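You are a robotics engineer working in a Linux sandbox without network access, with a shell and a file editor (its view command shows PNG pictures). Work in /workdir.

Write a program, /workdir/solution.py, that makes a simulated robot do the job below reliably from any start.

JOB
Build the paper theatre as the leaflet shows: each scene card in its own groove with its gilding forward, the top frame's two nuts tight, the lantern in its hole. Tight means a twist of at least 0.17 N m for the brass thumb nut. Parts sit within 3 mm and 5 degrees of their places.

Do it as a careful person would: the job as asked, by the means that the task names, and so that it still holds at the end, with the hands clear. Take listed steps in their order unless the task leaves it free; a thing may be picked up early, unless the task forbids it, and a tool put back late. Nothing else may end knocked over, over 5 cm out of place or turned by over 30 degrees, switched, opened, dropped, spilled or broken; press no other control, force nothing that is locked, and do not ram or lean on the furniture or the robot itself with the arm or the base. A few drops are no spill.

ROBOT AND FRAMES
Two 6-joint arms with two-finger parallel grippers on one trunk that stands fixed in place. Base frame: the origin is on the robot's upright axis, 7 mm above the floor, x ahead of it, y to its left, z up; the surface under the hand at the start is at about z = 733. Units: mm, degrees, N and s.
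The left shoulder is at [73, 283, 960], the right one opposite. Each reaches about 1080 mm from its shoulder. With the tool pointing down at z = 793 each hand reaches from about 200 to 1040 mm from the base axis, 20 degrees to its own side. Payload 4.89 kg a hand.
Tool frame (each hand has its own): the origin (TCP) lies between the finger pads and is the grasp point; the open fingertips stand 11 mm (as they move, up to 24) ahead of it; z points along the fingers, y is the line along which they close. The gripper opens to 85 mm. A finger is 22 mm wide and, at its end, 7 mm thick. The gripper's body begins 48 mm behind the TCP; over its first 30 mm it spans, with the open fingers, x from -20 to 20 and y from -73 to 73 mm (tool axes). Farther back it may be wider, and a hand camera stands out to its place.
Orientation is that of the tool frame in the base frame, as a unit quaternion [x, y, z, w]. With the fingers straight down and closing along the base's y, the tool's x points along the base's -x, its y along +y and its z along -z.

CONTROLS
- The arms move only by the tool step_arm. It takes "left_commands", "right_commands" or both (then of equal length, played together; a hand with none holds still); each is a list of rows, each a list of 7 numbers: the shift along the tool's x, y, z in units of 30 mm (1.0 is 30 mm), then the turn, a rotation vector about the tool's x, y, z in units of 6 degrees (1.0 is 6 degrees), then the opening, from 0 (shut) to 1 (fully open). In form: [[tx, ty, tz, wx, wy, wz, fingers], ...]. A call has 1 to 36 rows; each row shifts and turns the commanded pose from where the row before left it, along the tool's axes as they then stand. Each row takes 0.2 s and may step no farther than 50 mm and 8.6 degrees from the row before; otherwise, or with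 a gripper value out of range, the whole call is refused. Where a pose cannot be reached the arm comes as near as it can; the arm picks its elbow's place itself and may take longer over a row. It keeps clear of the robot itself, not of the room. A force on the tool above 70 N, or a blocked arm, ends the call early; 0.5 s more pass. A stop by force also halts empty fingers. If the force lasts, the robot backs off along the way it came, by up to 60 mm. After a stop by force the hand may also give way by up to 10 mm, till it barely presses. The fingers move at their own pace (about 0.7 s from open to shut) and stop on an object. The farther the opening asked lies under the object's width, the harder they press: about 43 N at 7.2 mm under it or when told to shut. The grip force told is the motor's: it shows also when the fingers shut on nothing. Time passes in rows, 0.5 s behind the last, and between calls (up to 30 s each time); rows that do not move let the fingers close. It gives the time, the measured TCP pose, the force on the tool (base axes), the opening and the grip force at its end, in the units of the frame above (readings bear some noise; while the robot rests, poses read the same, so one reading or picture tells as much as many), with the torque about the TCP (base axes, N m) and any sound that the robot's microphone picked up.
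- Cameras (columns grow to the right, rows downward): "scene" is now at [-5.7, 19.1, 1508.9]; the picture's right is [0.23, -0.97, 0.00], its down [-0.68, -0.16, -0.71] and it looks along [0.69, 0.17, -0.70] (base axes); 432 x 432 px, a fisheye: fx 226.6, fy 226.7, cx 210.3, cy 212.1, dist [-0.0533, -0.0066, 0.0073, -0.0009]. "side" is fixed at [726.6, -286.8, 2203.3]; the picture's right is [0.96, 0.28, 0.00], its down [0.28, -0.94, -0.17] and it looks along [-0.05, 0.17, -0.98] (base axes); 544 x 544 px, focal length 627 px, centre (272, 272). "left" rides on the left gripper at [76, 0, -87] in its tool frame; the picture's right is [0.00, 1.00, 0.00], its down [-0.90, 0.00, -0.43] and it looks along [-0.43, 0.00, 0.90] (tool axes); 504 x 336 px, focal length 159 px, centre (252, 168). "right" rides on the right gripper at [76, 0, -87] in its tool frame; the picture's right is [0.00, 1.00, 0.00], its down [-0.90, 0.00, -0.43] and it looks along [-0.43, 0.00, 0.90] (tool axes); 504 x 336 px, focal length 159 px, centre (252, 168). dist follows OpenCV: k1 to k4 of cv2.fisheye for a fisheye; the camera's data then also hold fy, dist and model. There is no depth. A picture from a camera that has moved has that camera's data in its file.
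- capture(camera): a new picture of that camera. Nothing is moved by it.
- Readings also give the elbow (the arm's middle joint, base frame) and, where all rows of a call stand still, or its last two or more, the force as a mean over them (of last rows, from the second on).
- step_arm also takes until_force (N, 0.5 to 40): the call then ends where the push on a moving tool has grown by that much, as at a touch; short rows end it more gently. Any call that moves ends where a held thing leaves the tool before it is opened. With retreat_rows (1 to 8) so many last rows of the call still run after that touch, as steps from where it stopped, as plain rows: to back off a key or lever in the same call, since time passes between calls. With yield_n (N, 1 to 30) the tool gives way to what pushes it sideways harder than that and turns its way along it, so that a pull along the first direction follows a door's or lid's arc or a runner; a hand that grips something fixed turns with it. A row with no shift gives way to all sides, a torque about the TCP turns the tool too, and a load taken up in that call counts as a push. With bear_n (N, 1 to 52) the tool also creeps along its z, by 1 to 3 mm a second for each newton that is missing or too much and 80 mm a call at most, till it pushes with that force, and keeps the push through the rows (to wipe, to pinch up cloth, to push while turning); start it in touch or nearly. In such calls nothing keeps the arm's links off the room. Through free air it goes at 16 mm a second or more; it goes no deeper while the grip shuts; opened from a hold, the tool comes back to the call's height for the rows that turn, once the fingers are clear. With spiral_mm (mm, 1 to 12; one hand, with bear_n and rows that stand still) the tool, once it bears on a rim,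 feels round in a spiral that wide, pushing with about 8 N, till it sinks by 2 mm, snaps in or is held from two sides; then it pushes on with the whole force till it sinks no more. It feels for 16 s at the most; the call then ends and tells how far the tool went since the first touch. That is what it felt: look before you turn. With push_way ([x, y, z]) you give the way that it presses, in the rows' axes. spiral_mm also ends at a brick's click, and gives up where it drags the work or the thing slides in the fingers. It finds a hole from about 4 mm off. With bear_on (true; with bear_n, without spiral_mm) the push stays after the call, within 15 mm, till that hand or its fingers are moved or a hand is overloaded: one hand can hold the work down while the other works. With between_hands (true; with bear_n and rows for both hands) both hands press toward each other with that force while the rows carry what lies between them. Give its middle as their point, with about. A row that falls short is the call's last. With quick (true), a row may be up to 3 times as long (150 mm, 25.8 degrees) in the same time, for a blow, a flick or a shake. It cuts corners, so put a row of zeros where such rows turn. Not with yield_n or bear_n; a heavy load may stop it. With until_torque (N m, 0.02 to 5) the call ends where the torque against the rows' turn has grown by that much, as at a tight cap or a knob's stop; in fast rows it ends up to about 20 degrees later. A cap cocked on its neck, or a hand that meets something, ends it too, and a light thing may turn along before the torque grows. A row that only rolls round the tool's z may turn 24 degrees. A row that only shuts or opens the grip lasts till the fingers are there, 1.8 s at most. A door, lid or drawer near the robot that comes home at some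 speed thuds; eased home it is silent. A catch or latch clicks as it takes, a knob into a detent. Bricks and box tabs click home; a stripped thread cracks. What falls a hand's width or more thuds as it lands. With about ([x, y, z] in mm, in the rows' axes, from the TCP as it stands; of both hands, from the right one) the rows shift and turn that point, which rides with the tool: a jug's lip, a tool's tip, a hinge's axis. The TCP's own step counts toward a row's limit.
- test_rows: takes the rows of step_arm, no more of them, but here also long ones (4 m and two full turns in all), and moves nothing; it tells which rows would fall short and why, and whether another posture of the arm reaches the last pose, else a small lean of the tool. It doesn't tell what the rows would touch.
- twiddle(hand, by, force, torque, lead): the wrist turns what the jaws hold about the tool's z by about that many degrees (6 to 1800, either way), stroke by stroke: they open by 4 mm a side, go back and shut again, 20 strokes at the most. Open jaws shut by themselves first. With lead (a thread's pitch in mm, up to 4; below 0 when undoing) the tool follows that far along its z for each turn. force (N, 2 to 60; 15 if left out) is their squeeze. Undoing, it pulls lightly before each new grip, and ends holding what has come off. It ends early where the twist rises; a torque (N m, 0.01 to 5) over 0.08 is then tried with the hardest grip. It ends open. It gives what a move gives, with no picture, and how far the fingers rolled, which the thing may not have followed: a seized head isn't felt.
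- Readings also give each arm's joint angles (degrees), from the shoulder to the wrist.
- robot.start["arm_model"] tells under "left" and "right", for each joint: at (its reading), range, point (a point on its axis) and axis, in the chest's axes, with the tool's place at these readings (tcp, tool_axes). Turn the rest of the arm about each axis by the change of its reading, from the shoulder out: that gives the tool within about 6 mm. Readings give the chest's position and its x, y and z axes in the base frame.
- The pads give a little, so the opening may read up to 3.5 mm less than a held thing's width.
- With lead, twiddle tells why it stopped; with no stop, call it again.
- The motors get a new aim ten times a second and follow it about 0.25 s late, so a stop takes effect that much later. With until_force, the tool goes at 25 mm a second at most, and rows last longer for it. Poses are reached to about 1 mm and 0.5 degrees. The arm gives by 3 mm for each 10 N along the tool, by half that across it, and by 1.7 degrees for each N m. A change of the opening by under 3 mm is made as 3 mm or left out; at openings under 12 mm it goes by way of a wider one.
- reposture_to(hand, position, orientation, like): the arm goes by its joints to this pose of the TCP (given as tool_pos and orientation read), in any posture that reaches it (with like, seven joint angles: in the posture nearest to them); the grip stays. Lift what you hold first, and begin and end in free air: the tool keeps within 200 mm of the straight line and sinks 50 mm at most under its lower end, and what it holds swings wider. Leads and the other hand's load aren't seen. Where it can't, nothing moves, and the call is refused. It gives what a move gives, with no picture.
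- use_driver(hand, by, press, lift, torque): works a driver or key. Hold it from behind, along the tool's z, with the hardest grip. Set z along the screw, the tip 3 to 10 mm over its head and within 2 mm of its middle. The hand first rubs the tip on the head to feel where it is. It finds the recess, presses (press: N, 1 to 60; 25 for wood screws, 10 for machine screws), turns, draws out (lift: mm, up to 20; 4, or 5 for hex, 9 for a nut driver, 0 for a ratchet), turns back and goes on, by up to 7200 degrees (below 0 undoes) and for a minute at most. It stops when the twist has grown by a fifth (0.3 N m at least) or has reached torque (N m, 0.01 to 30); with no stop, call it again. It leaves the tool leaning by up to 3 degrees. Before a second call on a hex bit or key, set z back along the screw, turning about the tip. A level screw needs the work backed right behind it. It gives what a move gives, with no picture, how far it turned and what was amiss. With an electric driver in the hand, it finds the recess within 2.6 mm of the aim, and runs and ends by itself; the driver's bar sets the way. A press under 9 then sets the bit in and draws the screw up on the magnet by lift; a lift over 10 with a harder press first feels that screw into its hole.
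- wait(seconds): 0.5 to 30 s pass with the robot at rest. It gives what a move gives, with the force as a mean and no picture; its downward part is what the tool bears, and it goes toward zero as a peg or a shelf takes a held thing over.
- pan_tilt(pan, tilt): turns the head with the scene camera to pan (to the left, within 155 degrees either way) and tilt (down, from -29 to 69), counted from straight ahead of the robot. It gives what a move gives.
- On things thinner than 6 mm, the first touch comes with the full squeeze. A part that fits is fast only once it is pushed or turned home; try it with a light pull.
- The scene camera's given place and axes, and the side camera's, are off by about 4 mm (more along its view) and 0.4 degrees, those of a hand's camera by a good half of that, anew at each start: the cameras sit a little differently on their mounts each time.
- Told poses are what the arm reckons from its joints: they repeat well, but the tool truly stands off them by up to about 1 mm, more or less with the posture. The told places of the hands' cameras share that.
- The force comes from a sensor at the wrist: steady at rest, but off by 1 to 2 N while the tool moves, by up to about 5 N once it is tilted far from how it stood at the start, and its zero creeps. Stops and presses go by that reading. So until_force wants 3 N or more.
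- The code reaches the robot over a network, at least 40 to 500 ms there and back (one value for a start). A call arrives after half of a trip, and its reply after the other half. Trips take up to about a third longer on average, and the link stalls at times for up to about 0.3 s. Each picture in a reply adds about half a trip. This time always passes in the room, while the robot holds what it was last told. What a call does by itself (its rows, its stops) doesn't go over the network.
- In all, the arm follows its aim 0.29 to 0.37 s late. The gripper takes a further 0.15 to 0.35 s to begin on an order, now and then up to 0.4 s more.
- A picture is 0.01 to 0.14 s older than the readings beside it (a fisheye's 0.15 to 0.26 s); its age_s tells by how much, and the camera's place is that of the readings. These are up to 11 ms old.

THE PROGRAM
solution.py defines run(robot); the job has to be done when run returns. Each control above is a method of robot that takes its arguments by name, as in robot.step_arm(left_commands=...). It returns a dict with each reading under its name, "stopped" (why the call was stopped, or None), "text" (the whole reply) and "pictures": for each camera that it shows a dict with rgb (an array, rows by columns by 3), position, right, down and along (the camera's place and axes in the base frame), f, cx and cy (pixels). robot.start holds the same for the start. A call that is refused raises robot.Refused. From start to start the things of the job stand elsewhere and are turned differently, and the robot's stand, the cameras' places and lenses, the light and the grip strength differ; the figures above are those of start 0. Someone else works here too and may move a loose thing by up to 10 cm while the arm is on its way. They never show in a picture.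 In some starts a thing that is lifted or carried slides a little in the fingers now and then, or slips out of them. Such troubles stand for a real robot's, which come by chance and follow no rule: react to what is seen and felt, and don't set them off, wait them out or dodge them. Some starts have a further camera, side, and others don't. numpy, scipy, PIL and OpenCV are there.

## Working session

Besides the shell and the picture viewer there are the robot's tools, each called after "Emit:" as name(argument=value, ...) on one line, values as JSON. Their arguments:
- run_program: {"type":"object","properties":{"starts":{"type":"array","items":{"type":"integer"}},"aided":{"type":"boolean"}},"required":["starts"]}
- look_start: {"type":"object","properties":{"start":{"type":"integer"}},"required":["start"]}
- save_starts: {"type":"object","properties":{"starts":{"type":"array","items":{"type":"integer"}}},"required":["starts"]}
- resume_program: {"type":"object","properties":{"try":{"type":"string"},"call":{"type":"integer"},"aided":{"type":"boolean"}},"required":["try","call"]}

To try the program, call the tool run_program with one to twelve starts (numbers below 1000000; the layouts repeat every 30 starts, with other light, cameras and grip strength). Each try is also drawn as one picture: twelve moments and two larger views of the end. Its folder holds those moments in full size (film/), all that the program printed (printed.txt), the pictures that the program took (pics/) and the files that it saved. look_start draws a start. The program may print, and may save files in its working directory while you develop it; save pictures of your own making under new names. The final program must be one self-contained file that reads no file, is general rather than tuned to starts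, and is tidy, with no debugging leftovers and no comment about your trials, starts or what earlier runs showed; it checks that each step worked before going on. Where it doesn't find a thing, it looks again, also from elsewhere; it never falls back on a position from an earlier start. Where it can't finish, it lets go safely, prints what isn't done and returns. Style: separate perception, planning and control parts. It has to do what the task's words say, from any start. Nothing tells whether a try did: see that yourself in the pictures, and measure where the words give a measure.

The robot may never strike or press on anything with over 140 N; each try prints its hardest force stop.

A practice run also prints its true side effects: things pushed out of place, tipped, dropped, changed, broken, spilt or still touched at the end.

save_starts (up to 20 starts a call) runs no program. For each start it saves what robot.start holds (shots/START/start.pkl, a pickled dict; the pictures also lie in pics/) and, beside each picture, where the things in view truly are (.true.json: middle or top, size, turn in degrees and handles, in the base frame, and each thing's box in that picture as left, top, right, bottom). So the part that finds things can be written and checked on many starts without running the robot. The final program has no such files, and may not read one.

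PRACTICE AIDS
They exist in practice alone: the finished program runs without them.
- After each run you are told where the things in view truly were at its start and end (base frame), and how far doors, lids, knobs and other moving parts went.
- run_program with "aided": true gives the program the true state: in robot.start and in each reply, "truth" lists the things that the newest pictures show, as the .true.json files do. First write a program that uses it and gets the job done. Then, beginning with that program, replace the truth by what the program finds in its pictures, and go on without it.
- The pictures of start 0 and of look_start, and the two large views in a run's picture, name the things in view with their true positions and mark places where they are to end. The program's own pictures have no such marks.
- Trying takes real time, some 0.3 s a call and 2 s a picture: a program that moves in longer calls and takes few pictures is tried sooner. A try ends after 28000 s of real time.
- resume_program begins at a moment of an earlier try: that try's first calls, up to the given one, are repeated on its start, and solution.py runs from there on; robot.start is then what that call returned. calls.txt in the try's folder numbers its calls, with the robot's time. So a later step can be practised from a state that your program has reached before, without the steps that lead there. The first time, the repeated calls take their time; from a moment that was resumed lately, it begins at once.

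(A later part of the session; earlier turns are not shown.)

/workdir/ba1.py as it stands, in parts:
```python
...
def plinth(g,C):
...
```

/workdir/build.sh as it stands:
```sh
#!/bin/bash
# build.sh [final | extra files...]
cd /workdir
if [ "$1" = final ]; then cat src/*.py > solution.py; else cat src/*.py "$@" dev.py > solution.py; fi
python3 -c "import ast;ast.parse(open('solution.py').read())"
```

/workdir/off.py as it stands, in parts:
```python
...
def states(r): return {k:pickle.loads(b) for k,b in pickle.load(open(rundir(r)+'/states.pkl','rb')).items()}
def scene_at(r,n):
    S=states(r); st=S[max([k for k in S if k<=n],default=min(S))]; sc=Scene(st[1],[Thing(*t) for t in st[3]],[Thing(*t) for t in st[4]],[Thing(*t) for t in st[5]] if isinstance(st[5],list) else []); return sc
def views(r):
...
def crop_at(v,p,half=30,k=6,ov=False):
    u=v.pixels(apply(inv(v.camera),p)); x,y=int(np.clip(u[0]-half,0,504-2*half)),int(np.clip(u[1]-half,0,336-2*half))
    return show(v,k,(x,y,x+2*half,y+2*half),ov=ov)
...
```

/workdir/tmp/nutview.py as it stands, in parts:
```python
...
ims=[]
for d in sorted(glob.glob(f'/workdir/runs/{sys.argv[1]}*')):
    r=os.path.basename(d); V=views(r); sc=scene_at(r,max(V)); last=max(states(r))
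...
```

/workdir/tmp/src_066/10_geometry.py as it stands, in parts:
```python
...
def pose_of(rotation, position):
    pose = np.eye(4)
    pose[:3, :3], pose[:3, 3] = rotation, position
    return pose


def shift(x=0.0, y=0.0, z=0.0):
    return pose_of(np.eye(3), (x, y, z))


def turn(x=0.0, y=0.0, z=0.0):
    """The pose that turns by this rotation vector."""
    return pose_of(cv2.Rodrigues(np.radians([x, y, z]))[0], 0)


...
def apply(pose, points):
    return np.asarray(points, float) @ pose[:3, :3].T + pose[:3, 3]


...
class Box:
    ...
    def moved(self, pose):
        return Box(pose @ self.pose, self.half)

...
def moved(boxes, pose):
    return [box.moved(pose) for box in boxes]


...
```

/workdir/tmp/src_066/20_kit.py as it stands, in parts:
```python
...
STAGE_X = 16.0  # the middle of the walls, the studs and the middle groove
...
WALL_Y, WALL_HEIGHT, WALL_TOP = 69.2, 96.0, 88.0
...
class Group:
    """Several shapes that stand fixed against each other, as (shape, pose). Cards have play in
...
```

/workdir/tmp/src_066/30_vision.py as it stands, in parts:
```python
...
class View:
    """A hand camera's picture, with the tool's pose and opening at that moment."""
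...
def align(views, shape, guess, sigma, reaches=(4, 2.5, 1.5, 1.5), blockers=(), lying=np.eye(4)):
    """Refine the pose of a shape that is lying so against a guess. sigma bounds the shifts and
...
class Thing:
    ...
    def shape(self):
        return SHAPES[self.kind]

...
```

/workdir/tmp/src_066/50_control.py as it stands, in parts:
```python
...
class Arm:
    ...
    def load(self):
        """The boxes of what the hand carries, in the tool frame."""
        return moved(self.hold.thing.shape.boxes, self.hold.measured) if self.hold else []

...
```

```bash
cd /workdir && ls runs/067_start98 runs/067_start98/pics | head -20; head -5 runs/067_start98/calls.txt | cut -c1-250; for d in runs/067_start*; do echo "$d slips: $(grep -c 'left the tool' $d/calls.txt) calls $(wc -l < $d/calls.txt)"; done; grep twiddle runs/067_start98/calls.txt | cut -c1-260
```

```text
runs/067_start98:
calls.txt
film
film.png
pics
printed.txt
solution.py

runs/067_start98/pics:
000_left.json
000_left.png
000_right.json
000_right.png
000_scene.json
000_scene.png
000_side.json
000_side.png
003_right.json
003_right.png
007_right.json
1 1.7 s step_arm
2 3.4 s step_arm
3 3.4 s capture
4 7.4 s step_arm
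5 9.3 s step_arm
runs/067_start100 slips: 0 calls 475
runs/067_start89 slips: 0 calls 448
runs/067_start90 slips: 0 calls 591
runs/067_start91 slips: 0 calls 469
runs/067_start92 slips: 0 calls 447
runs/067_start93 slips: 0 calls 513
runs/067_start94 slips: 0 calls 478
runs/067_start95 slips: 0 calls 489
runs/067_start96 slips: 0 calls 474
runs/067_start97 slips: 0 calls 483
runs/067_start98 slips: 0 calls 456
runs/067_start99 slips: 0 calls 470
361 816.2 s twiddle
363 870.7 s twiddle
365 901.5 s twiddle
372 963.8 s twiddle
374 1019.4 s twiddle
375 1049.1 s twiddle
383 1088.6 s twiddle
384 1103.4 s twiddle
397 1166.4 s twiddle
398 1181.8 s twiddle
408 1209.3 s twiddle
409 1222.6 s twiddle
422 1254.2 s twiddle
423 1268.8 s twiddle
```

View /workdir/runs/067_start98/film.png

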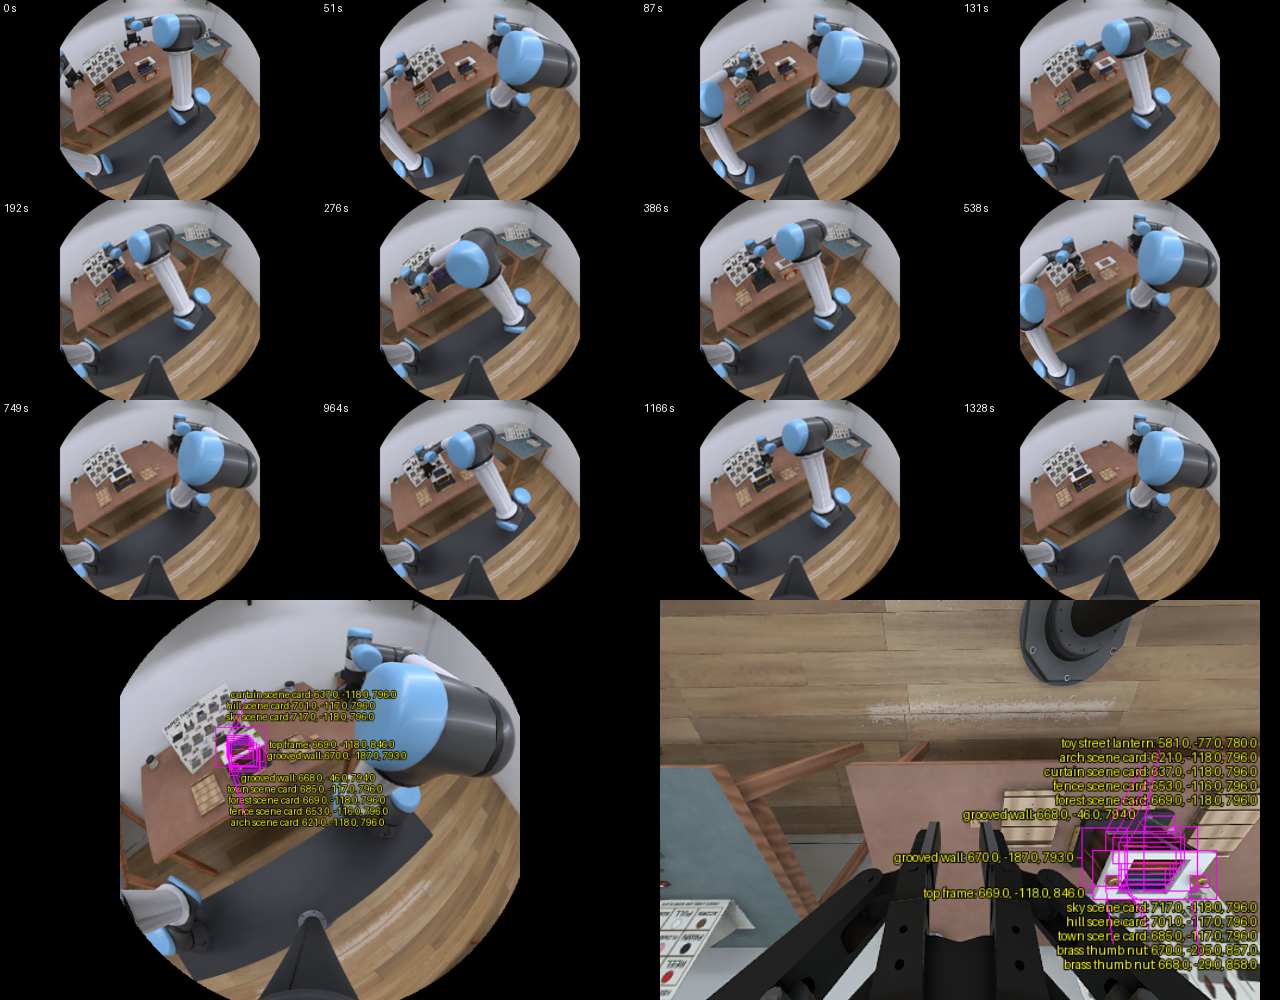

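```bash
cd /workdir && cat runs/067_start98/printed.txt; ls runs/067_start98/pics | tail -30 | tr '\n' ' '; cat runs/067_start98/pics/$(ls runs/067_start98/pics | grep json | tail -1) | head -c 900; ls runs/067_start98/film; cat tr.py | head -40; grep -n "def \|^[A-Za-z_]* *=" off.py
```

```text
The theatre is built.
373_left.json 373_left.png 379_left.json 379_left.png 381_left.json 381_left.png 383_left.json 383_left.png 396_left.json 396_left.png 401_right.json 401_right.png 419_right.json 419_right.png 431_right.json 431_right.png 442_right.json 442_right.png 457_right.json 457_right.png 469_right.json 469_right.png 483_right.json 483_right.png 496_right.json 496_right.png 498_right.json 498_right.png 511_right.json 511_right.png {"position": [535.5, -94.1, 998.9], "right": [-0.0212, 0.9998, 0.0018], "down": [0.9015, 0.0184, 0.4323], "along": [0.4321, 0.0107, -0.9017], "f": 158.9, "cx": 252.0, "cy": 168.0, "age_s": 0.039}00_0s.png
01_51s.png
02_87s.png
03_131s.png
04_192s.png
05_276s.png
06_386s.png
07_538s.png
08_749s.png
09_964s.png
10_1166s.png
11_1328s.png
# tr.py RUN word... : truth of things along a run
import sys
from off import *
V=views(sys.argv[1]); last={}
for n,v in V.items():
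    t=v.truth
    if not t: continue
    out=[]
    for x in (t['things'] if isinstance(t,dict) else t):
        if any(w in x['name'] for w in sys.argv[2:]):
            d=(x['name'].split()[-1],[int(c) for c in x['centre']],x['yaw'],x['tilt'])
            if str(d) not in last: last[str(d)]=1; out.append(d)
    if out: print(n,*out)
5:def from_pic(p,pos,w):
9:def start_view(s,h):
11:def things(s):
16:def true_plinth(s):
18:def rundir(r): return sorted(glob.glob(f'/workdir/runs/{r}*' if '_' not in str(r) else f'/workdir/runs/{r}'))[0]
19:def states(r): return {k:pickle.loads(b) for k,b in pickle.load(open(rundir(r)+'/states.pkl','rb')).items()}
20:def scene_at(r,n):
22:def views(r):
31:def show(v,k=2,crop=None,ov=True,gamma=.75,flip=False):
40:def overlay(v,shape,pose,blockers=(),name='o'):
44:def sheet(ims,cols,out='/workdir/tmp/a.png'):
50:def crop_at(v,p,half=30,k=6,ov=False):
53:def startno(d): return int(d.split('start')[-1])
54:def surveyed(d):
65:def tr(v,w): return [t for t in ((v.truth['things'] if isinstance(v.truth,dict) else v.truth) or []) if w in t['name']]
67:    def __init__(s,start,side): s.side=side; s.sign=1 if side=='left' else -1; s.kinematics=Kinematics(start,side)
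68:def arms_of(r):
```

```bash
cd /workdir && cat > tmp/fv.py <<'EOF'
# fv.py RUN : nut close-ups (a.png) and last views (b.png) for final builds
import sys,glob,os,cv2,json,numpy as np
def sheet(ims,cols,out):
    h,w=ims[0].shape[:2]
    ims=ims+[np.zeros_like(ims[0])]*(-len(ims)%cols)
    cv2.imwrite(out,np.vstack([np.hstack(ims[i:i+cols]) for i in range(0,len(ims),cols)]))
A,B=[],[]
for d in sorted(glob.glob(f'/workdir/runs/{sys.argv[1]}*'),key=lambda d:int(d.split('start')[-1])):
    calls=[l.split()[-1] for l in open(d+'/calls.txt')]
    pics=sorted((p for p in glob.glob(d+'/pics/*.png') if '/000_' not in p),key=lambda p:int(os.path.basename(p).split('_')[0]))
    caps=[i for i,c in enumerate(calls) if c=='capture']
    before=[]
    for i,c in enumerate(calls):
        if c=='twiddle':
            k=max(j for j,x in enumerate(caps) if x<i)
            if k not in before: before.append(k)
    print(os.path.basename(d),len(caps),len(pics),len(before))
    off=len(pics)-len(caps)
    for k in before[-2:]:
        im=cv2.imread(pics[k+off])[150:230,212:292]
        im=cv2.resize(im,None,fx=2.3,fy=2.3,interpolation=cv2.INTER_CUBIC)[::-1,::-1].copy()
        cv2.putText(im,d.split('_')[-1],(3,14),0,.5,(0,255,255),1); A.append(im)
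    im=cv2.imread(pics[-1])[100:336,130:374]
    im=cv2.resize(im,None,fx=1.5,fy=1.5,interpolation=cv2.INTER_CUBIC)[::-1,::-1].copy()
    cv2.putText(im,d.split('_')[-1],(3,14),0,.5,(0,255,255),1); B.append(im)
sheet(A,8,'/workdir/tmp/a.png'); sheet(B,4,'/workdir/tmp/b.png')
EOF
python3 tmp/fv.py 067
```

```text
067_start89 65 65 6
067_start90 88 88 6
067_start91 65 65 6
067_start92 65 65 6
067_start93 75 75 6
067_start94 65 65 6
067_start95 69 69 6
067_start96 69 69 6
067_start97 73 73 6
067_start98 65 65 6
067_start99 69 69 6
067_start100 70 70 6
```

View /workdir/tmp/a.png

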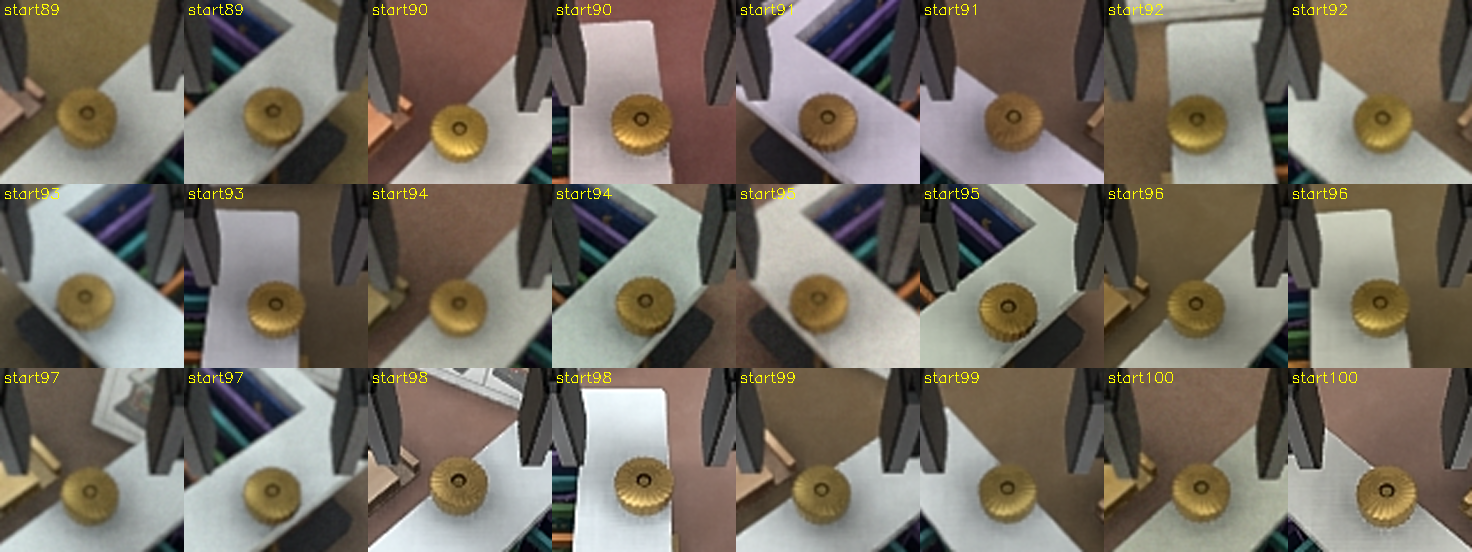

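View /workdir/tmp/b.png

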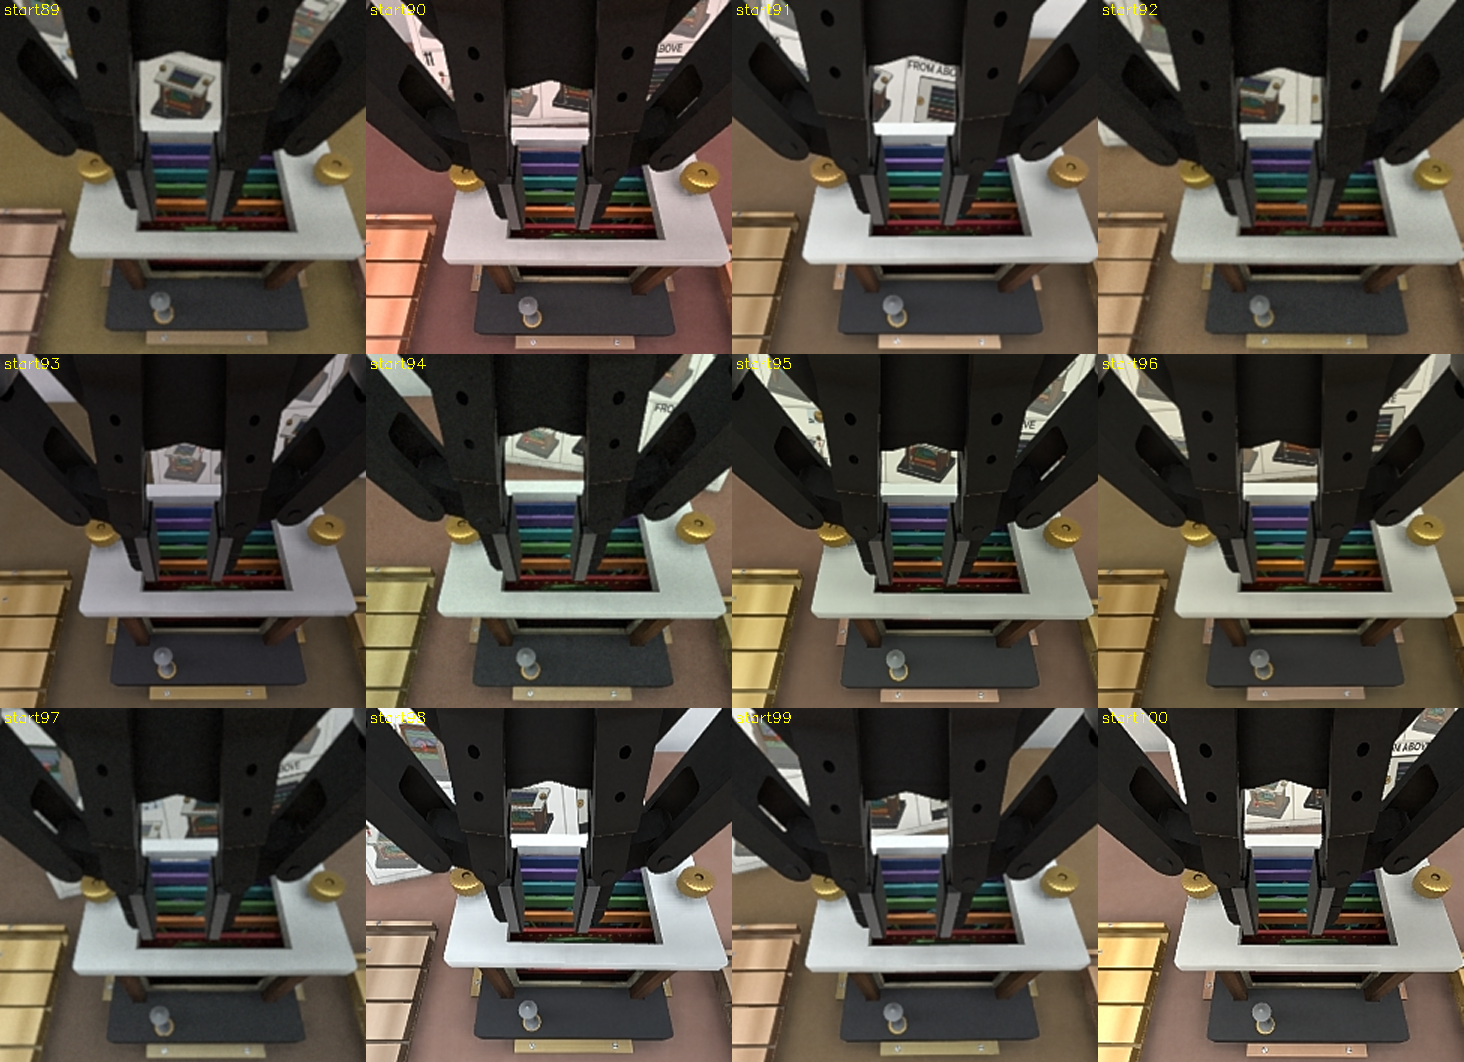

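```bash
cd /workdir && cp solution.py tmp/solution_067.py && ./build.sh && cat dev.py | head -150 && sed -n 1,30p off.py
```

```text
# ---------------- development hooks (not part of the final program) ----------------
import pickle, time
np.set_printoptions(precision=2, suppress=True, linewidth=200)
_LOG = []; _REC = []; _N = [0]
def log(*a):
    _LOG.append(' '.join(str(np.round(x, 2)) if isinstance(x, (float, np.floating)) else str(x) for x in a))
_look = Arm.look
def _look2(self):
    v = _look(self); v.n = _N[0]
    _REC.append(dict(n=v.n, side=self.side, image=v.image.astype('u1'), focal=v.focal, centre=v.centre, tool=v.tool, mount=v.mount, opening=v.opening, grey=v.grey, truth=self.readings.get('truth')))
    return v
Arm.look = _look2
_call = Arm.call
def _call2(self, control, **k):
    r = _call(self, control, **k); _N[0] += 1
    if control != 'capture':
        o = {a: b for a, b in k.items() if 'commands' not in a and a not in ('push_way', 'hand')}
        n = len(k.get(self.side + '_commands', []))
        log(f'#{_N[0]} t={r.get("time_s")} {self.side} {control} n={n} {o or ""} p={self.pose[:3,3]} w={self.opening} F={np.array(self.readings[self.side+"_wrist_force"])} M={np.array(self.readings[self.side+"_moment"])} G={self.readings[self.side+"_gripper_force"]}', str(r.get('stopped') or '').replace('the force on the tool changed by as much as was asked','TOUCH').split('; the commanded')[0][:200],
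            ' | '.join(l for l in r['text'].split('\n') if not l.startswith(('time_s', 'left_', 'right_', 'chest', 'head pan', 'left joints', 'right joints', 'stopped', 'stops so far'))))
    return r
Arm.call = _call2
_fit = fit_edges
_OV = {}; _Q = [0]
_spot = spot
def spot(views, pat, *a, **k):
    shape = pat.shape
    _Q[0] = 1
    try: F = _spot(views, pat, *a, **k)
    finally: _Q[0] = 0
    log('   spot', shape.__name__, [v.n for v in views], *[f'{f.pose[:2,3]} {f.merit:.0f};' for f in F]); return F
_spf = spot_fallen
def spot_fallen(views, pat, *a, **k):
    _Q[0] = 1
    try: F = _spf(views, pat, *a, **k)
    finally: _Q[0] = 0
    log('   fallen', pat.shape.__name__, [v.n for v in views], *[f'{apply(f.pose,(0,0,pat.shape.boxes[0].pose[2,3]))} tilt {tilt_of(f.pose):.0f} {f.merit:.0f};' for f in F[:3]]); return F
def fit_edges(views, shape, place, sigma, reaches, blockers=(), start=None):
    f = _fit(views, shape, place, sigma, reaches, blockers, start)
    name = getattr(shape, '__name__', type(shape).__name__)
    if not _Q[0]: log(f'   fit {name} views={[getattr(v,"n",0) for v in views]} x={f.values} sd={f.spread} sup={f.support:.2f} n={f.count}')
    for v in ([] if _Q[0] else views):
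        pose = place(f.values, v)
        pts, nn, found, _ = match_edges(v, shape, pose, 1.5, blockers)
        px = v.pixels(apply(inv(v.camera) @ pose, pts))
        _OV.setdefault(getattr(v, 'n', 0), {})[name + str(np.round(pose[:2, 3] / 12))] = (px, (px * nn).sum(1) - found)
    return f
_STATES = {}
def true(word):
    T = _REC[-1]['truth']; T = T['things'] if isinstance(T, dict) else T
    return [(t['centre'], t['yaw'], t['tilt']) for t in T if word in t['name']]
def snapshot(job, tag):
    _STATES[_N[0]] = pickle.dumps((tag, job.scene.plinth, [a.grey for a in job.arms], [(t.kind, t.pose, t.merit, t.colour) for t in job.scene.loose], [(t.kind, t.pose) for t in job.scene.built],
        [(t.kind, t.pose) for t in job.scene.slots], [(a.mount, a.roll, a.asked_opening) for a in job.arms], {k: job.arms[0].robot.start.get(k) for k in ('arm_model', 'chest axes', 'chest position')}))
    log('STATE', _N[0], tag)
def restore(robot, blob, n):
    tag, plinth, grey, loose, built, racks, arms, start = pickle.loads(blob)
    robot.start.update(start); job = Job(robot); _N[0] = n
    job.scene = Scene(plinth, [Thing(*t) for t in loose], [Thing(*t) for t in built], [Thing(*t) for t in racks] if isinstance(racks, list) else [])
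    if not isinstance(racks, list): job.scene.note_slots()
    for t in job.scene.loose:
        if t.colour is None and t.kind in CARDS: t.colour = np.array(CARDS[t.kind])
    for k, a in enumerate(job.arms): a.grey = grey[k] if isinstance(grey, list) else grey
    for a, (m, r, o) in zip(job.arms, arms): a.mount, a.roll, a.asked_opening = m, r, o
    return job
def _wrap(name):
    f = getattr(Job, name)
    def g(self, *a, **k):
        snapshot(self, (name, *a)); return f(self, *a, **k)
    setattr(Job, name, g)
for _n in ('fit_wall', 'fit_card', 'fit_frame', 'fit_nut', 'tighten_nuts', 'fit_lantern'): _wrap(_n)
_plan = plan_transfer
def plan_transfer(arms, scene, thing, *a, **k):
    p = _plan(arms, scene, thing, *a, **k)
    log('PLAN', thing.kind + '-FALLEN' * bool(thing.fallen), six_of(inv(scene.plinth) @ thing.pose), *((p.arm.side, 'grasp', six_of(p.grasp)[:3], 'pick', heading(thing.pose @ p.grasp), 'put', heading(p.seat @ p.grasp), 'lean', tilt_of(p.grasp), p.merit) if p else ('NONE',)))
    return p
_insp = Scene.inspect
def _insp2(self, view, kind, seat, *a, **k):
    p = _insp(self, view, kind, seat, *a, **k); log('SEATED', kind, None if p is None else six_of(inv(seat) @ p)); return p
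Scene.inspect = _insp2
_mih = measure_in_hand
def measure_in_hand(view, shape, held, *a, **k):
    p = _mih(view, shape, held, *a, **k); true = ''
    T = _REC[-1]['truth']; T = T['things'] if isinstance(T, dict) else T
    if T:
        mid = shape.boxes[0].pose[2, 3]; c = apply(view.tool @ held, (0, 0, mid)); t = min(T, key=lambda t: norm(t['centre'] - c))
        true = f"TRUE {t['name'].split()[-1]} off {(t['centre'] - c) @ view.tool[:3, :3]} tilt {t.get('tilt')} est {'' if p is None else apply(p, (0, 0, mid)) - apply(held, (0, 0, mid))}"
    log('INHAND', shape.__name__, view.n, None if p is None else six_of(p @ inv(held))[3:], true); return p
_conf = Scene.confirm
def _conf2(self, view, thing):
    r = _conf(self, view, thing)
    if not r: log('GONE', thing.kind, view.n)
    return r
Scene.confirm = _conf2
_ft = Job.feel_top
def _ft2(self, arm, seat, **k):
    r = _ft(self, arm, seat, **k); log('FELT', r); return r
Job.feel_top = _ft2
def _tinit(self, *a):
    import traceback; Exception.__init__(self, *a); log('TROUBLE' if type(self) is Trouble else 'SLIPPED', a, [f'{f.name}:{f.lineno}' for f in traceback.extract_stack()[-5:-1]])
Trouble.__init__ = _tinit
_sd = Job.set_down
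def _sd2(self, *a):
    log('SETDOWN'); return _sd(self, *a)
Job.set_down = _sd2
_tk = Job.take
def _tk2(*a):
    log('TAKE'); return _tk(*a)
Job.take = _tk2
_lu = Job.line_up
def _lu2(self, *a):
    g = _lu(self, *a); log('LINEUP', g[:3, 3]); return g
Job.line_up = _lu2
_DROP = {}
_play = Arm.play
def _play2(self, rows, **o):
    k = self.hold and self.hold.thing.kind
    if k in _DROP and not o and any(any(r[:6]) for r in rows):
        if _DROP[k] < len(rows):
            n = _DROP.pop(k); rows = [list(r) for r in rows[:n + 3]]
            rows += [[0] * 7 for _ in range(n + 3 - len(rows))]
            for r in rows[n:]: r[6] = (self.hold.grip.width + 4) / 85
            h, self.hold = self.hold, None
            _play(self, rows); self.hold = h; log('INJECTED', k, n)
            raise Slipped('injected')
        _DROP[k] -= len(rows)
    return _play(self, rows, **o)
Arm.play = _play2
_co = Job.close_on
def _co2(thing, plan, goal):
    T = _REC[-1]['truth']; T = T['things'] if isinstance(T, dict) else T
    if T:
        c = apply(thing.pose, (0, 0, thing.shape.boxes[0].pose[2, 3])); t = min(T, key=lambda t: norm(t['centre'] - c))
        log('AIM', thing.kind, 'fallen' * bool(thing.fallen), c - t['centre'], round(np.degrees(np.arccos(min(1, thing.pose[2, 2])))), t['tilt'], t['name'])
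    r = _co(thing, plan, goal)
    if not r: log('MISSED', thing.kind)
    return r
Job.close_on = staticmethod(_co2)
_run = run
def run(robot):
    t0 = time.process_time()
    try:
        _run(robot)
    except Exception as e:
        import traceback; log('TROUBLE', repr(e), [f'{f.name}:{f.lineno}' for f in traceback.extract_tb(e.__traceback__)]); print('FAILED', repr(e))
    finally:
        log('cpu', time.process_time() - t0)
        open('log.txt', 'w').write('\n'.join(_LOG) + '\n')
# offline helpers: exec the sources
import glob,pickle,json,os
exec(''.join(open(f).read() for f in sorted(glob.glob('/workdir/src/*.py'))))
np.set_printoptions(precision=2,suppress=True,linewidth=200)
def from_pic(p,pos,w):
    axes=np.array([p[n] for n in("right","down","along")]).T
    R=Rotation.from_matrix(axes@CAMERA_MOUNT[:3,:3].T).as_matrix()
    return View(p['rgb'].astype('f4'),p['f'],np.array([p['cx'],p['cy']])-.5,pose_of(R,pos),CAMERA_MOUNT,w,np.zeros(3))
def start_view(s,h):
    d=pickle.load(open(f'/workdir/shots/{s}/start.pkl','rb')); return from_pic(d['pictures'][h],d[h+'_tool_pos'],85.2)
def things(s):
    th={}
    for c in('scene','side','right','left'):
        for t in json.load(open(f'/workdir/shots/{s%30}/pics/000_{c}.true.json'))['things']: th[(t['name'],tuple(t['centre']))]=t
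    return list(th.values())
def true_plinth(s):
    t=[t for t in things(s) if t['name']=='theatre plinth'][0]; return shift(*t['centre'][:2],t['foot_top_z'][0]+PLINTH_HEIGHT)@turn(z=t['yaw']+90)
def rundir(r): return sorted(glob.glob(f'/workdir/runs/{r}*' if '_' not in str(r) else f'/workdir/runs/{r}'))[0]
def states(r): return {k:pickle.loads(b) for k,b in pickle.load(open(rundir(r)+'/states.pkl','rb')).items()}
def scene_at(r,n):
    S=states(r); st=S[max([k for k in S if k<=n],default=min(S))]; sc=Scene(st[1],[Thing(*t) for t in st[3]],[Thing(*t) for t in st[4]],[Thing(*t) for t in st[5]] if isinstance(st[5],list) else []); return sc
def views(r):
    rec,ov=pickle.load(open(rundir(r)+'/views.pkl','rb')); V={}
    for q in rec:
        v=View(cv2.imdecode(q['jpg'],1).astype('f4'),q['focal'],q['centre'],q['tool'],q['mount'],q['opening'],None); v.n=q['n']; v.side=q['side']; v.ov=ov.get(v.n,{}); v.truth=q['truth']; v.grey=q.get('grey'); V[v.n]=v
    S=states(r)
    if S:
        g=S[min(S)][2]
        for v in V.values(): v.grey=g[v.side=='left'] if isinstance(g,list) else g
    return V
```

Emit:
resume_program(try="067_start98", call=1, aided=true)

```text
start 98: the program ran to its end; ended at 1371 s after 480 calls; force stops 0; side effects: none; picture: runs/068_start98/film.png
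truly, at the start (base frame, mm): grooved wall middle [687.0, 118.0, 788.0], turned -179.0 degrees; grooved wall middle [655.0, -352.0, 788.0], turned -179.0 degrees; sky scene card middle [606.0, -353.0, 783.0], turned -89.0 degrees; hill scene card middle [599.0, 117.0, 783.0], turned -89.0 degrees; town scene card middle [519.0, 115.0, 783.0], turned -89.0 degrees; forest scene card middle [567.0, -354.0, 783.0], turned -89.0 degrees; fence scene card middle [638.0, 117.0, 783.0], turned -89.0 degrees; curtain scene card middle [528.0, -355.0, 783.0], turned -89.0 degrees; arch scene card middle [558.0, 116.0, 783.0], turned -89.0 degrees; top frame middle [754.0, -424.0, 740.0], turned -87.0 degrees; toy street lantern middle [599.0, -473.0, 774.0], turned -89.0 degrees; brass thumb nut middle [468.0, 171.0, 742.0], turned 84.0 degrees; brass thumb nut middle [547.0, 233.0, 742.0], turned 7.0 degrees; theatre plinth middle [653.0, -117.0, 799.0], turned -89.0 degrees; leaflet middle [926.0, -11.0, 868.0], turned -72.0 degrees
truly, at the end (base frame, mm): grooved wall middle [668.0, -48.0, 793.0], turned -89.0 degrees; grooved wall middle [671.0, -186.0, 793.0], turned 91.0 degrees; sky scene card middle [717.0, -117.0, 796.0], turned -89.0 degrees; hill scene card middle [701.0, -116.0, 796.0], turned -89.0 degrees; town scene card middle [685.0, -118.0, 796.0], turned -89.0 degrees; forest scene card middle [669.0, -118.0, 796.0], turned -89.0 degrees; fence scene card middle [653.0, -117.0, 796.0], turned -89.0 degrees; curtain scene card middle [637.0, -116.0, 796.0], turned -89.0 degrees; arch scene card middle [622.0, -117.0, 796.0], turned -89.0 degrees; top frame middle [668.0, -116.0, 846.0], turned -89.0 degrees; toy street lantern middle [581.0,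 -76.0, 780.0], turned -79.0 degrees; brass thumb nut middle [670.0, -205.0, 857.0], turned 49.0 degrees; brass thumb nut middle [668.0, -29.0, 857.0], turned -32.0 degrees
The theatre is built.
```

```bash
cd /workdir && cat > tmp/w98.py <<'EOF'
from off import *
S=states('068_start98'); st=S[max(S)]; arms=dict(zip(('right','left'),st[6])); plinth=st[1]
d='/workdir/runs/067_start98'
calls=[l.split()[-1] for l in open(d+'/calls.txt')]; caps=[i+1 for i,c in enumerate(calls) if c=='capture']
pics=sorted((p for p in glob.glob(d+'/pics/*.png') if '/000_' not in p),key=lambda p:int(os.path.basename(p).split('_')[0]))
ims=[]
for n,p in zip(caps,pics):
    if n<225: continue
    j=json.load(open(p[:-3]+'json')); side=p.split('_')[-1][:-4]
    axes=np.array([j[k] for k in('right','down','along')]).T
    cam=pose_of(Rotation.from_matrix(axes).as_matrix(),j['position'])
    tool=cam@inv(shift(76,0,-87)@turn(y=-25.5)@turn(z=90))@turn(z=arms[side][1])
    v=View(cv2.imread(p)[...,::-1].astype('f4'),j['f'],np.array([j['cx'],j['cy']])-.5,tool,arms[side][0],30,None); v.n=n; v.ov={}
    im=crop_at(v,apply(plinth,(-30,0,60)),110,1.6)[::-1,::-1].copy(); cv2.putText(im,str(n),(3,14),0,.5,(0,255,255),1)
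    if norm(tool[:2,3]-plinth[:2,3])<150: ims.append(im[30:300])
print(len(ims)); sheet(ims[-20:],4)
EOF
./py tmp/w98.py
```

```text
21
```

View /workdir/tmp/a.png

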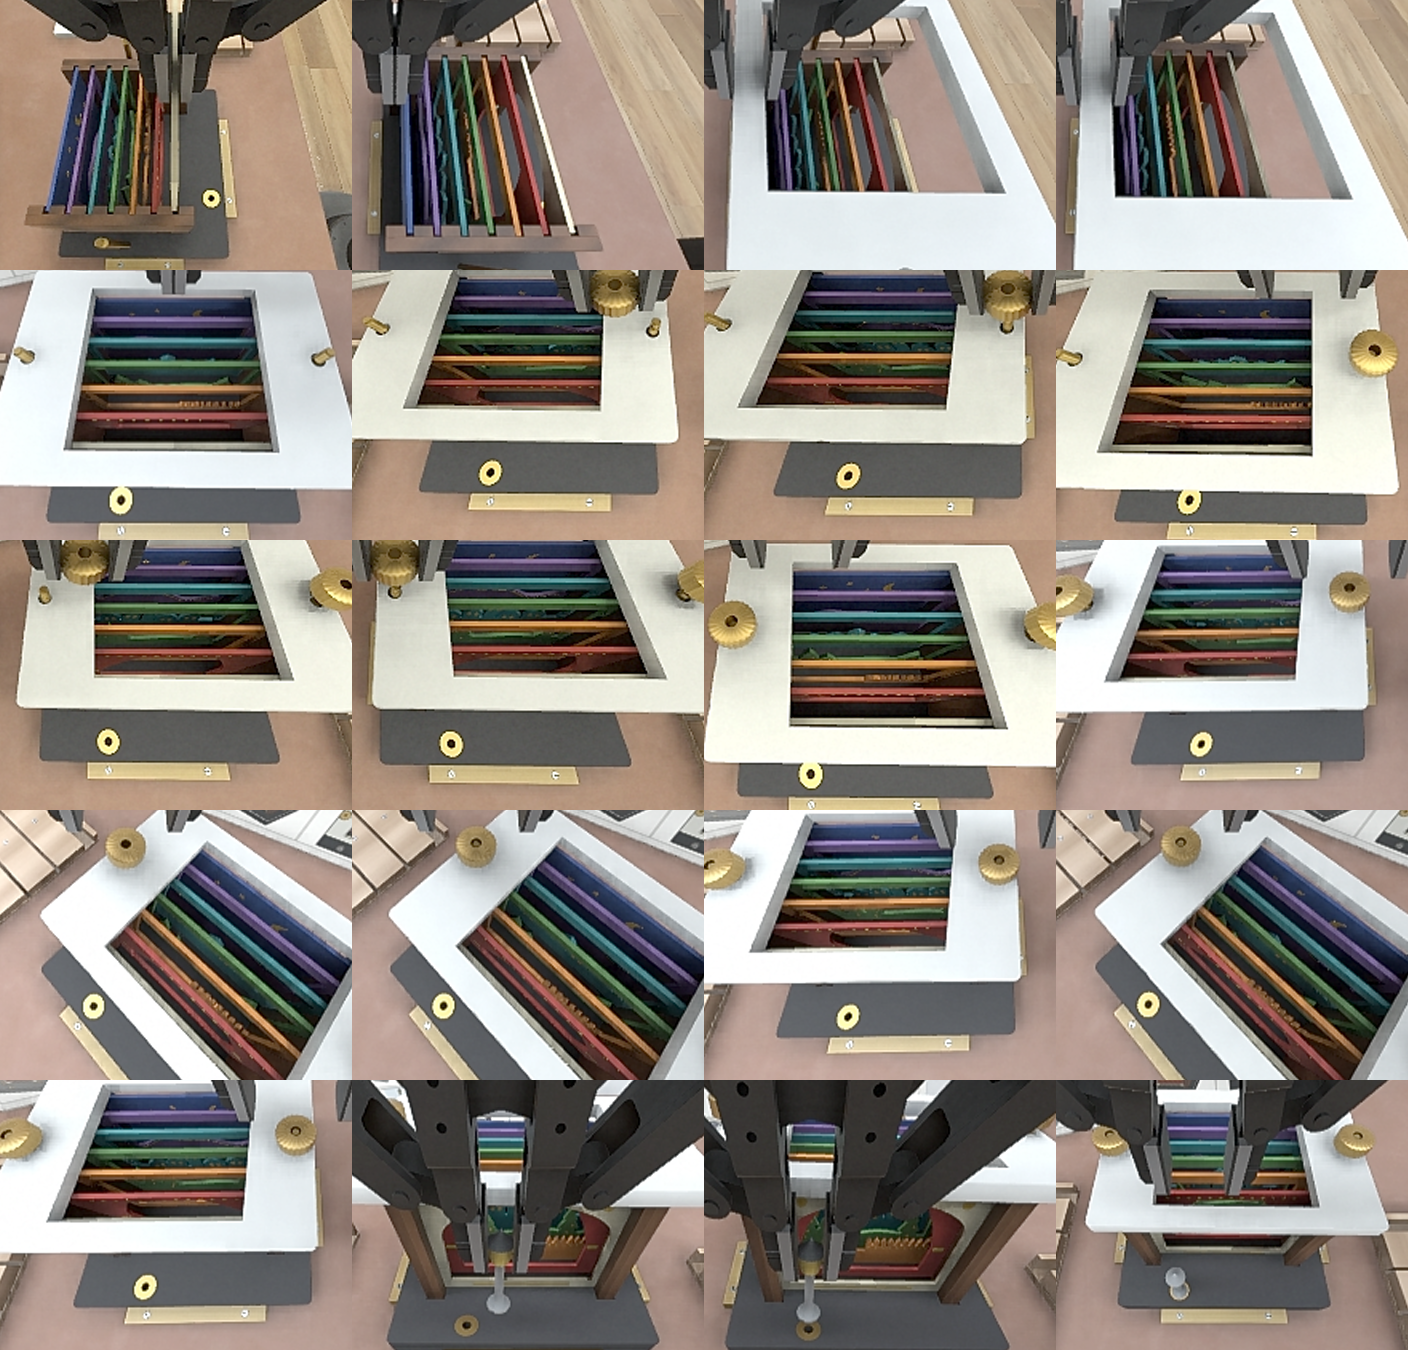

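```bash
cd /workdir && cat > tmp/w98b.py <<'EOF'
from off import *
S=states('068_start98'); st=S[max(S)]; arms=dict(zip(('right','left'),st[6])); plinth=st[1]
d='/workdir/runs/067_start98'
calls=[l.split()[-1] for l in open(d+'/calls.txt')]; caps=[i+1 for i,c in enumerate(calls) if c=='capture']
pics=sorted((p for p in glob.glob(d+'/pics/*.png') if '/000_' not in p),key=lambda p:int(os.path.basename(p).split('_')[0]))
VV=[]
for n,p in zip(caps,pics):
    if n<225: continue
    j=json.load(open(p[:-3]+'json')); side=p.split('_')[-1][:-4]
    axes=np.array([j[k] for k in('right','down','along')]).T
    cam=pose_of(Rotation.from_matrix(axes).as_matrix(),j['position'])
    tool=cam@inv(shift(76,0,-87)@turn(y=-25.5)@turn(z=90))@turn(z=arms[side][1])
    v=View(cv2.imread(p)[...,::-1].astype('f4'),j['f'],np.array([j['cx'],j['cy']])-.5,tool,arms[side][0],15,None); v.n=n; v.ov={}
    if norm(tool[:2,3]-plinth[:2,3])<150: VV.append(v)
V=views('068_start98'); L=[V[k] for k in sorted(V)[-3:]]
sc=scene_at('068_start98',999)
for v in VV[1:3]+VV[-3:]+L:
    members=[(Plinth,np.eye(4))]+[(t.shape,t.pose) for t in sc.built if t.shape is Card or (v.n>300 and t.shape is Frame)]
    P=align([v],Group(members),plinth,(3,3,3,.05,.05,.5),(5,3,2,1.5,1.5)).pose
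    out=[]
    for s in (1,-1):
        foot=P@shift(STAGE_X,s*WALL_Y,-8)@turn(z=90*s)
        bl=moved(Group(members).boxes,P)
        f=align([v],Wall,foot,(1,1,.5,.1,3,.3),(4,3,2,1.5),bl,shift(z=96))
        out.append(f'{f.values[[0,4]]} sup {f.support:.2f} n {f.count}')
    print(v.n,*out)
print([ (i+1,l.strip()) for i,l in enumerate(open(d+'/calls.txt')) if 255<i<312 ])
print(caps)
EOF
./py tmp/w98b.py | cut -c1-1900
```

```text
242 [-0.23 -0.06] sup 0.88 n 80 [ 0.03 -0.39] sup 0.63 n 27
260 [0.04 0.04] sup 0.90 n 97 [ 0.05 -0.16] sup 0.35 n 18
440 [-0.11  1.85] sup 0.91 n 10 [-0.24 -0.14] sup 0.94 n 15
442 [0.14 1.75] sup 1.00 n 7 [-0.22 -0.17] sup 0.89 n 17
455 [-0.01  2.35] sup 0.80 n 12 [-0.16 -0.92] sup 0.89 n 16
464 [-0.27 -0.02] sup 1.00 n 11 [-0.11 -0.14] sup 1.00 n 16
466 [-0.11 -0.1 ] sup 0.86 n 6 [-0.12 -0.04] sup 0.89 n 17
479 [-0.38 -0.91] sup 1.00 n 12 [-0.04 -0.75] sup 0.89 n 16
[(257, '257 560.8 s step_arm'), (258, '258 566.1 s step_arm'), (259, '259 570.0 s step_arm'), (260, '260 570.1 s capture'), (261, '261 572.4 s step_arm'), (262, '262 575.9 s step_arm'), (263, '263 576.1 s capture'), (264, '264 577.2 s step_arm'), (265, '265 579.3 s step_arm'), (266, '266 581.6 s step_arm'), (267, '267 583.9 s step_arm'), (268, '268 584.0 s capture'), (269, '269 587.7 s step_arm'), (270, '270 587.8 s capture'), (271, '271 590.5 s step_arm'), (272, '272 590.6 s capture'), (273, '273 592.2 s step_arm'), (274, '274 593.7 s step_arm'), (275, '275 595.1 s step_arm'), (276, '276 596.7 s step_arm'), (277, '277 598.2 s step_arm'), (278, '278 599.7 s step_arm'), (279, '279 603.6 s step_arm'), (280, '280 604.6 s step_arm'), (281, '281 607.8 s step_arm'), (282, '282 609.5 s step_arm'), (283, '283 612.0 s step_arm'), (284, '284 613.6 s step_arm'), (285, '285 615.9 s step_arm'),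 (286, '286 618.2 s step_arm'), (287, '287 624.7 s step_arm'), (288, '288 626.0 s step_arm'), (289, '289 627.7 s step_arm'), (290, '290 629.6 s step_arm'), (291, '291 636.2 s step_arm'), (292, '292 637.5 s step_arm'), (293, '293 639.2 s step_arm'), (294, '294 641.1 s step_arm'), (295, '295 647.4 s step_arm'), (296, '296 648.9 s step_arm'), (297, '297 652.4 s step_arm'), (298, '298 652.5 s capture'), (299, '299 655.9 s step_arm'), (300, '300 659.8 s step_arm'), (301, '301 663.7 s step_arm'), (302, '302 663.8 s capture'), (303, '303 664.9 s step_arm'), (304, '304 667.2 s step_arm'), (305, '305 669.5 s step_arm'), (306, '306 671.8 s step_arm'), (307, '307 671.8 s capture'), (308, '308 676.5 s step_arm'), (309, '309 676.6 s capture'), (310, '310 678.4 s step_arm'), (311, '311 678.4 s capture'), (312, '312 680.0 s step_arm')]
[3, 6, 8, 10, 12, 14, 17, 19, 21, 23, 26, 32, 34, 47, 51, 60, 62, 75, 78, 85, 87, 105, 111, 113, 131, 137, 139, 157, 163, 165, 184, 190, 192, 211, 217, 219, 233, 240, 242, 260, 263, 268, 270, 272, 298, 302, 307, 309, 311, 324, 327, 332, 334, 336, 349, 353, 369, 379, 389, 403, 414, 428, 440, 442, 455]
```

```bash
cd /workdir && cat > tmp/wt.py <<'EOF'
import glob,pickle,os,numpy as np
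for d in sorted(glob.glob('/workdir/runs/*')):
    if not os.path.exists(d+'/views.pkl'): continue
    try: rec=pickle.load(open(d+'/views.pkl','rb'))[0]
    except Exception: continue
    out=[]
    for q in rec:
        if not isinstance(q,dict): break
        T=q.get('truth'); T=T['things'] if isinstance(T,dict) else T
        if not T: continue
        fr=[t for t in T if 'frame' in t['name']]; W=[t for t in T if 'wall' in t['name']]
        if fr and W and fr[0]['centre'][2]>W[0]['centre'][2]+30: out.append((q['n'],[t['tilt'] for t in W], round(float(np.linalg.norm(np.subtract(W[0]['centre'],W[-1]['centre']))),1)))
    if out and out[-1][0]>380: print(os.path.basename(d), max(max(o[1]) for o in out), out[-1], [o for o in out if max(o[1])>=1][:2])
EOF
./py tmp/wt.py | cut -c1-200 | tail -70
```

```text
017_start4 0 (460, [0, 0], 137.6) []
018_start10 0 (408, [0, 0], 138.0) []
018_start5 0 (439, [0, 0], 138.1) []
018_start6 0 (476, [0, 0], 138.5) []
018_start8 0 (459, [0, 0], 138.0) []
020_start7 0 (435, [0, 0], 138.6) []
020_start9 0 (481, [0, 0], 138.8) []
021_start10 0 (448, [0, 0], 138.0) []
021_start11 0 (485, [0, 0], 137.8) []
021_start12 0 (468, [0, 0], 137.8) []
021_start13 1 (501, [0, 0], 138.0) [(409, [0, 1], 138.0)]
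021_start14 0 (454, [0, 0], 138.9) []
021_start15 0 (452, [0, 0], 138.4) []
021_start16 0 (447, [0, 0], 139.0) []
022_start14 0 (398, [0, 0], 138.9) []
024_start10 0 (510, [0, 0], 139.0) []
025_start14 0 (473, [0, 0], 138.8) []
026_start10 0 (528, [0, 0], 138.0) []
027_start11 0 (495, [0, 0], 138.9) []
027_start14 0 (454, [0, 0], 137.9) []
027_start17 0 (465, [0, 0], 136.9) []
027_start18 0 (450, [0, 0], 138.2) []
027_start19 0 (484, [0, 0], 139.0) []
027_start20 0 (511, [0, 0], 137.8) []
028_start21 0 (467, [0, 0], 138.4) []
028_start22 0 (444, [0, 0], 138.9) []
028_start24 0 (495, [0, 0], 137.2) []
028_start25 0 (448, [0, 0], 138.1) []
028_start26 0 (462, [0, 0], 137.8) []
028_start27 0 (462, [0, 0], 138.0) []
028_start28 0 (479, [0, 0], 139.0) []
028_start29 0 (571, [0, 0], 138.1) []
028_start30 0 (449, [0, 0], 138.4) []
031_start22 0 (540, [0, 0], 138.8) []
032_start22 0 (690, [0, 0], 138.9) []
033_start33 0 (419, [0, 0], 138.0) []
033_start34 0 (497, [0, 0], 138.4) []
033_start35 0 (492, [0, 0], 138.1) []
033_start36 2 (445, [0, 0], 139.4) [(368, [2, 0], 139.6), (384, [1, 0], 139.5)]
033_start37 0 (462, [0, 0], 137.5) []
033_start38 0 (500, [0, 0], 138.0) []
033_start39 0 (523, [0, 0], 138.1) []
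033_start40 0 (462, [0, 0], 138.0) []
033_start44 0 (461, [0, 0], 138.9) []
048_start36 0 (523, [0, 0], 138.5) []
049_start36 0 (402, [0, 0], 137.5) []
050_start36 0 (545, [0, 0], 137.5) []
051_start36 0 (457, [0, 0], 138.5) []
052_start33 0 (475, [0, 0], 138.0) []
052_start41 0 (508, [0, 0], 137.9) []
052_start42 0 (455, [0, 0], 137.8) []
052_start43 0 (535, [0, 0], 138.0) []
052_start45 0 (458, [0, 0], 137.5) []
052_start46 0 (489, [0, 0], 138.0) []
052_start47 0 (460, [0, 0], 137.8) []
052_start48 0 (450, [0, 0], 138.2) []
052_start49 0 (479, [0, 0], 138.0) []
052_start51 0 (463, [0, 0], 138.6) []
052_start52 0 (469, [0, 0], 138.8) []
054_start55 0 (441, [0, 0], 138.0) []
055_start36 0 (500, [0, 0], 138.5) []
056_start36 0 (572, [0, 0], 138.5) []
058_start36 0 (587, [0, 0], 139.4) []
059_start36 0 (644, [0, 0], 139.4) []
060_start36 0 (590, [0, 0], 139.4) []
061_start36 0 (583, [0, 0], 139.4) []
062_start36 0 (853, [0, 0], 138.4) []
063_start36 0 (718, [0, 0], 139.4) []
065_start66 0 (514, [0, 0], 138.5) []
068_start98 0 (479, [0, 0], 138.0) []
```

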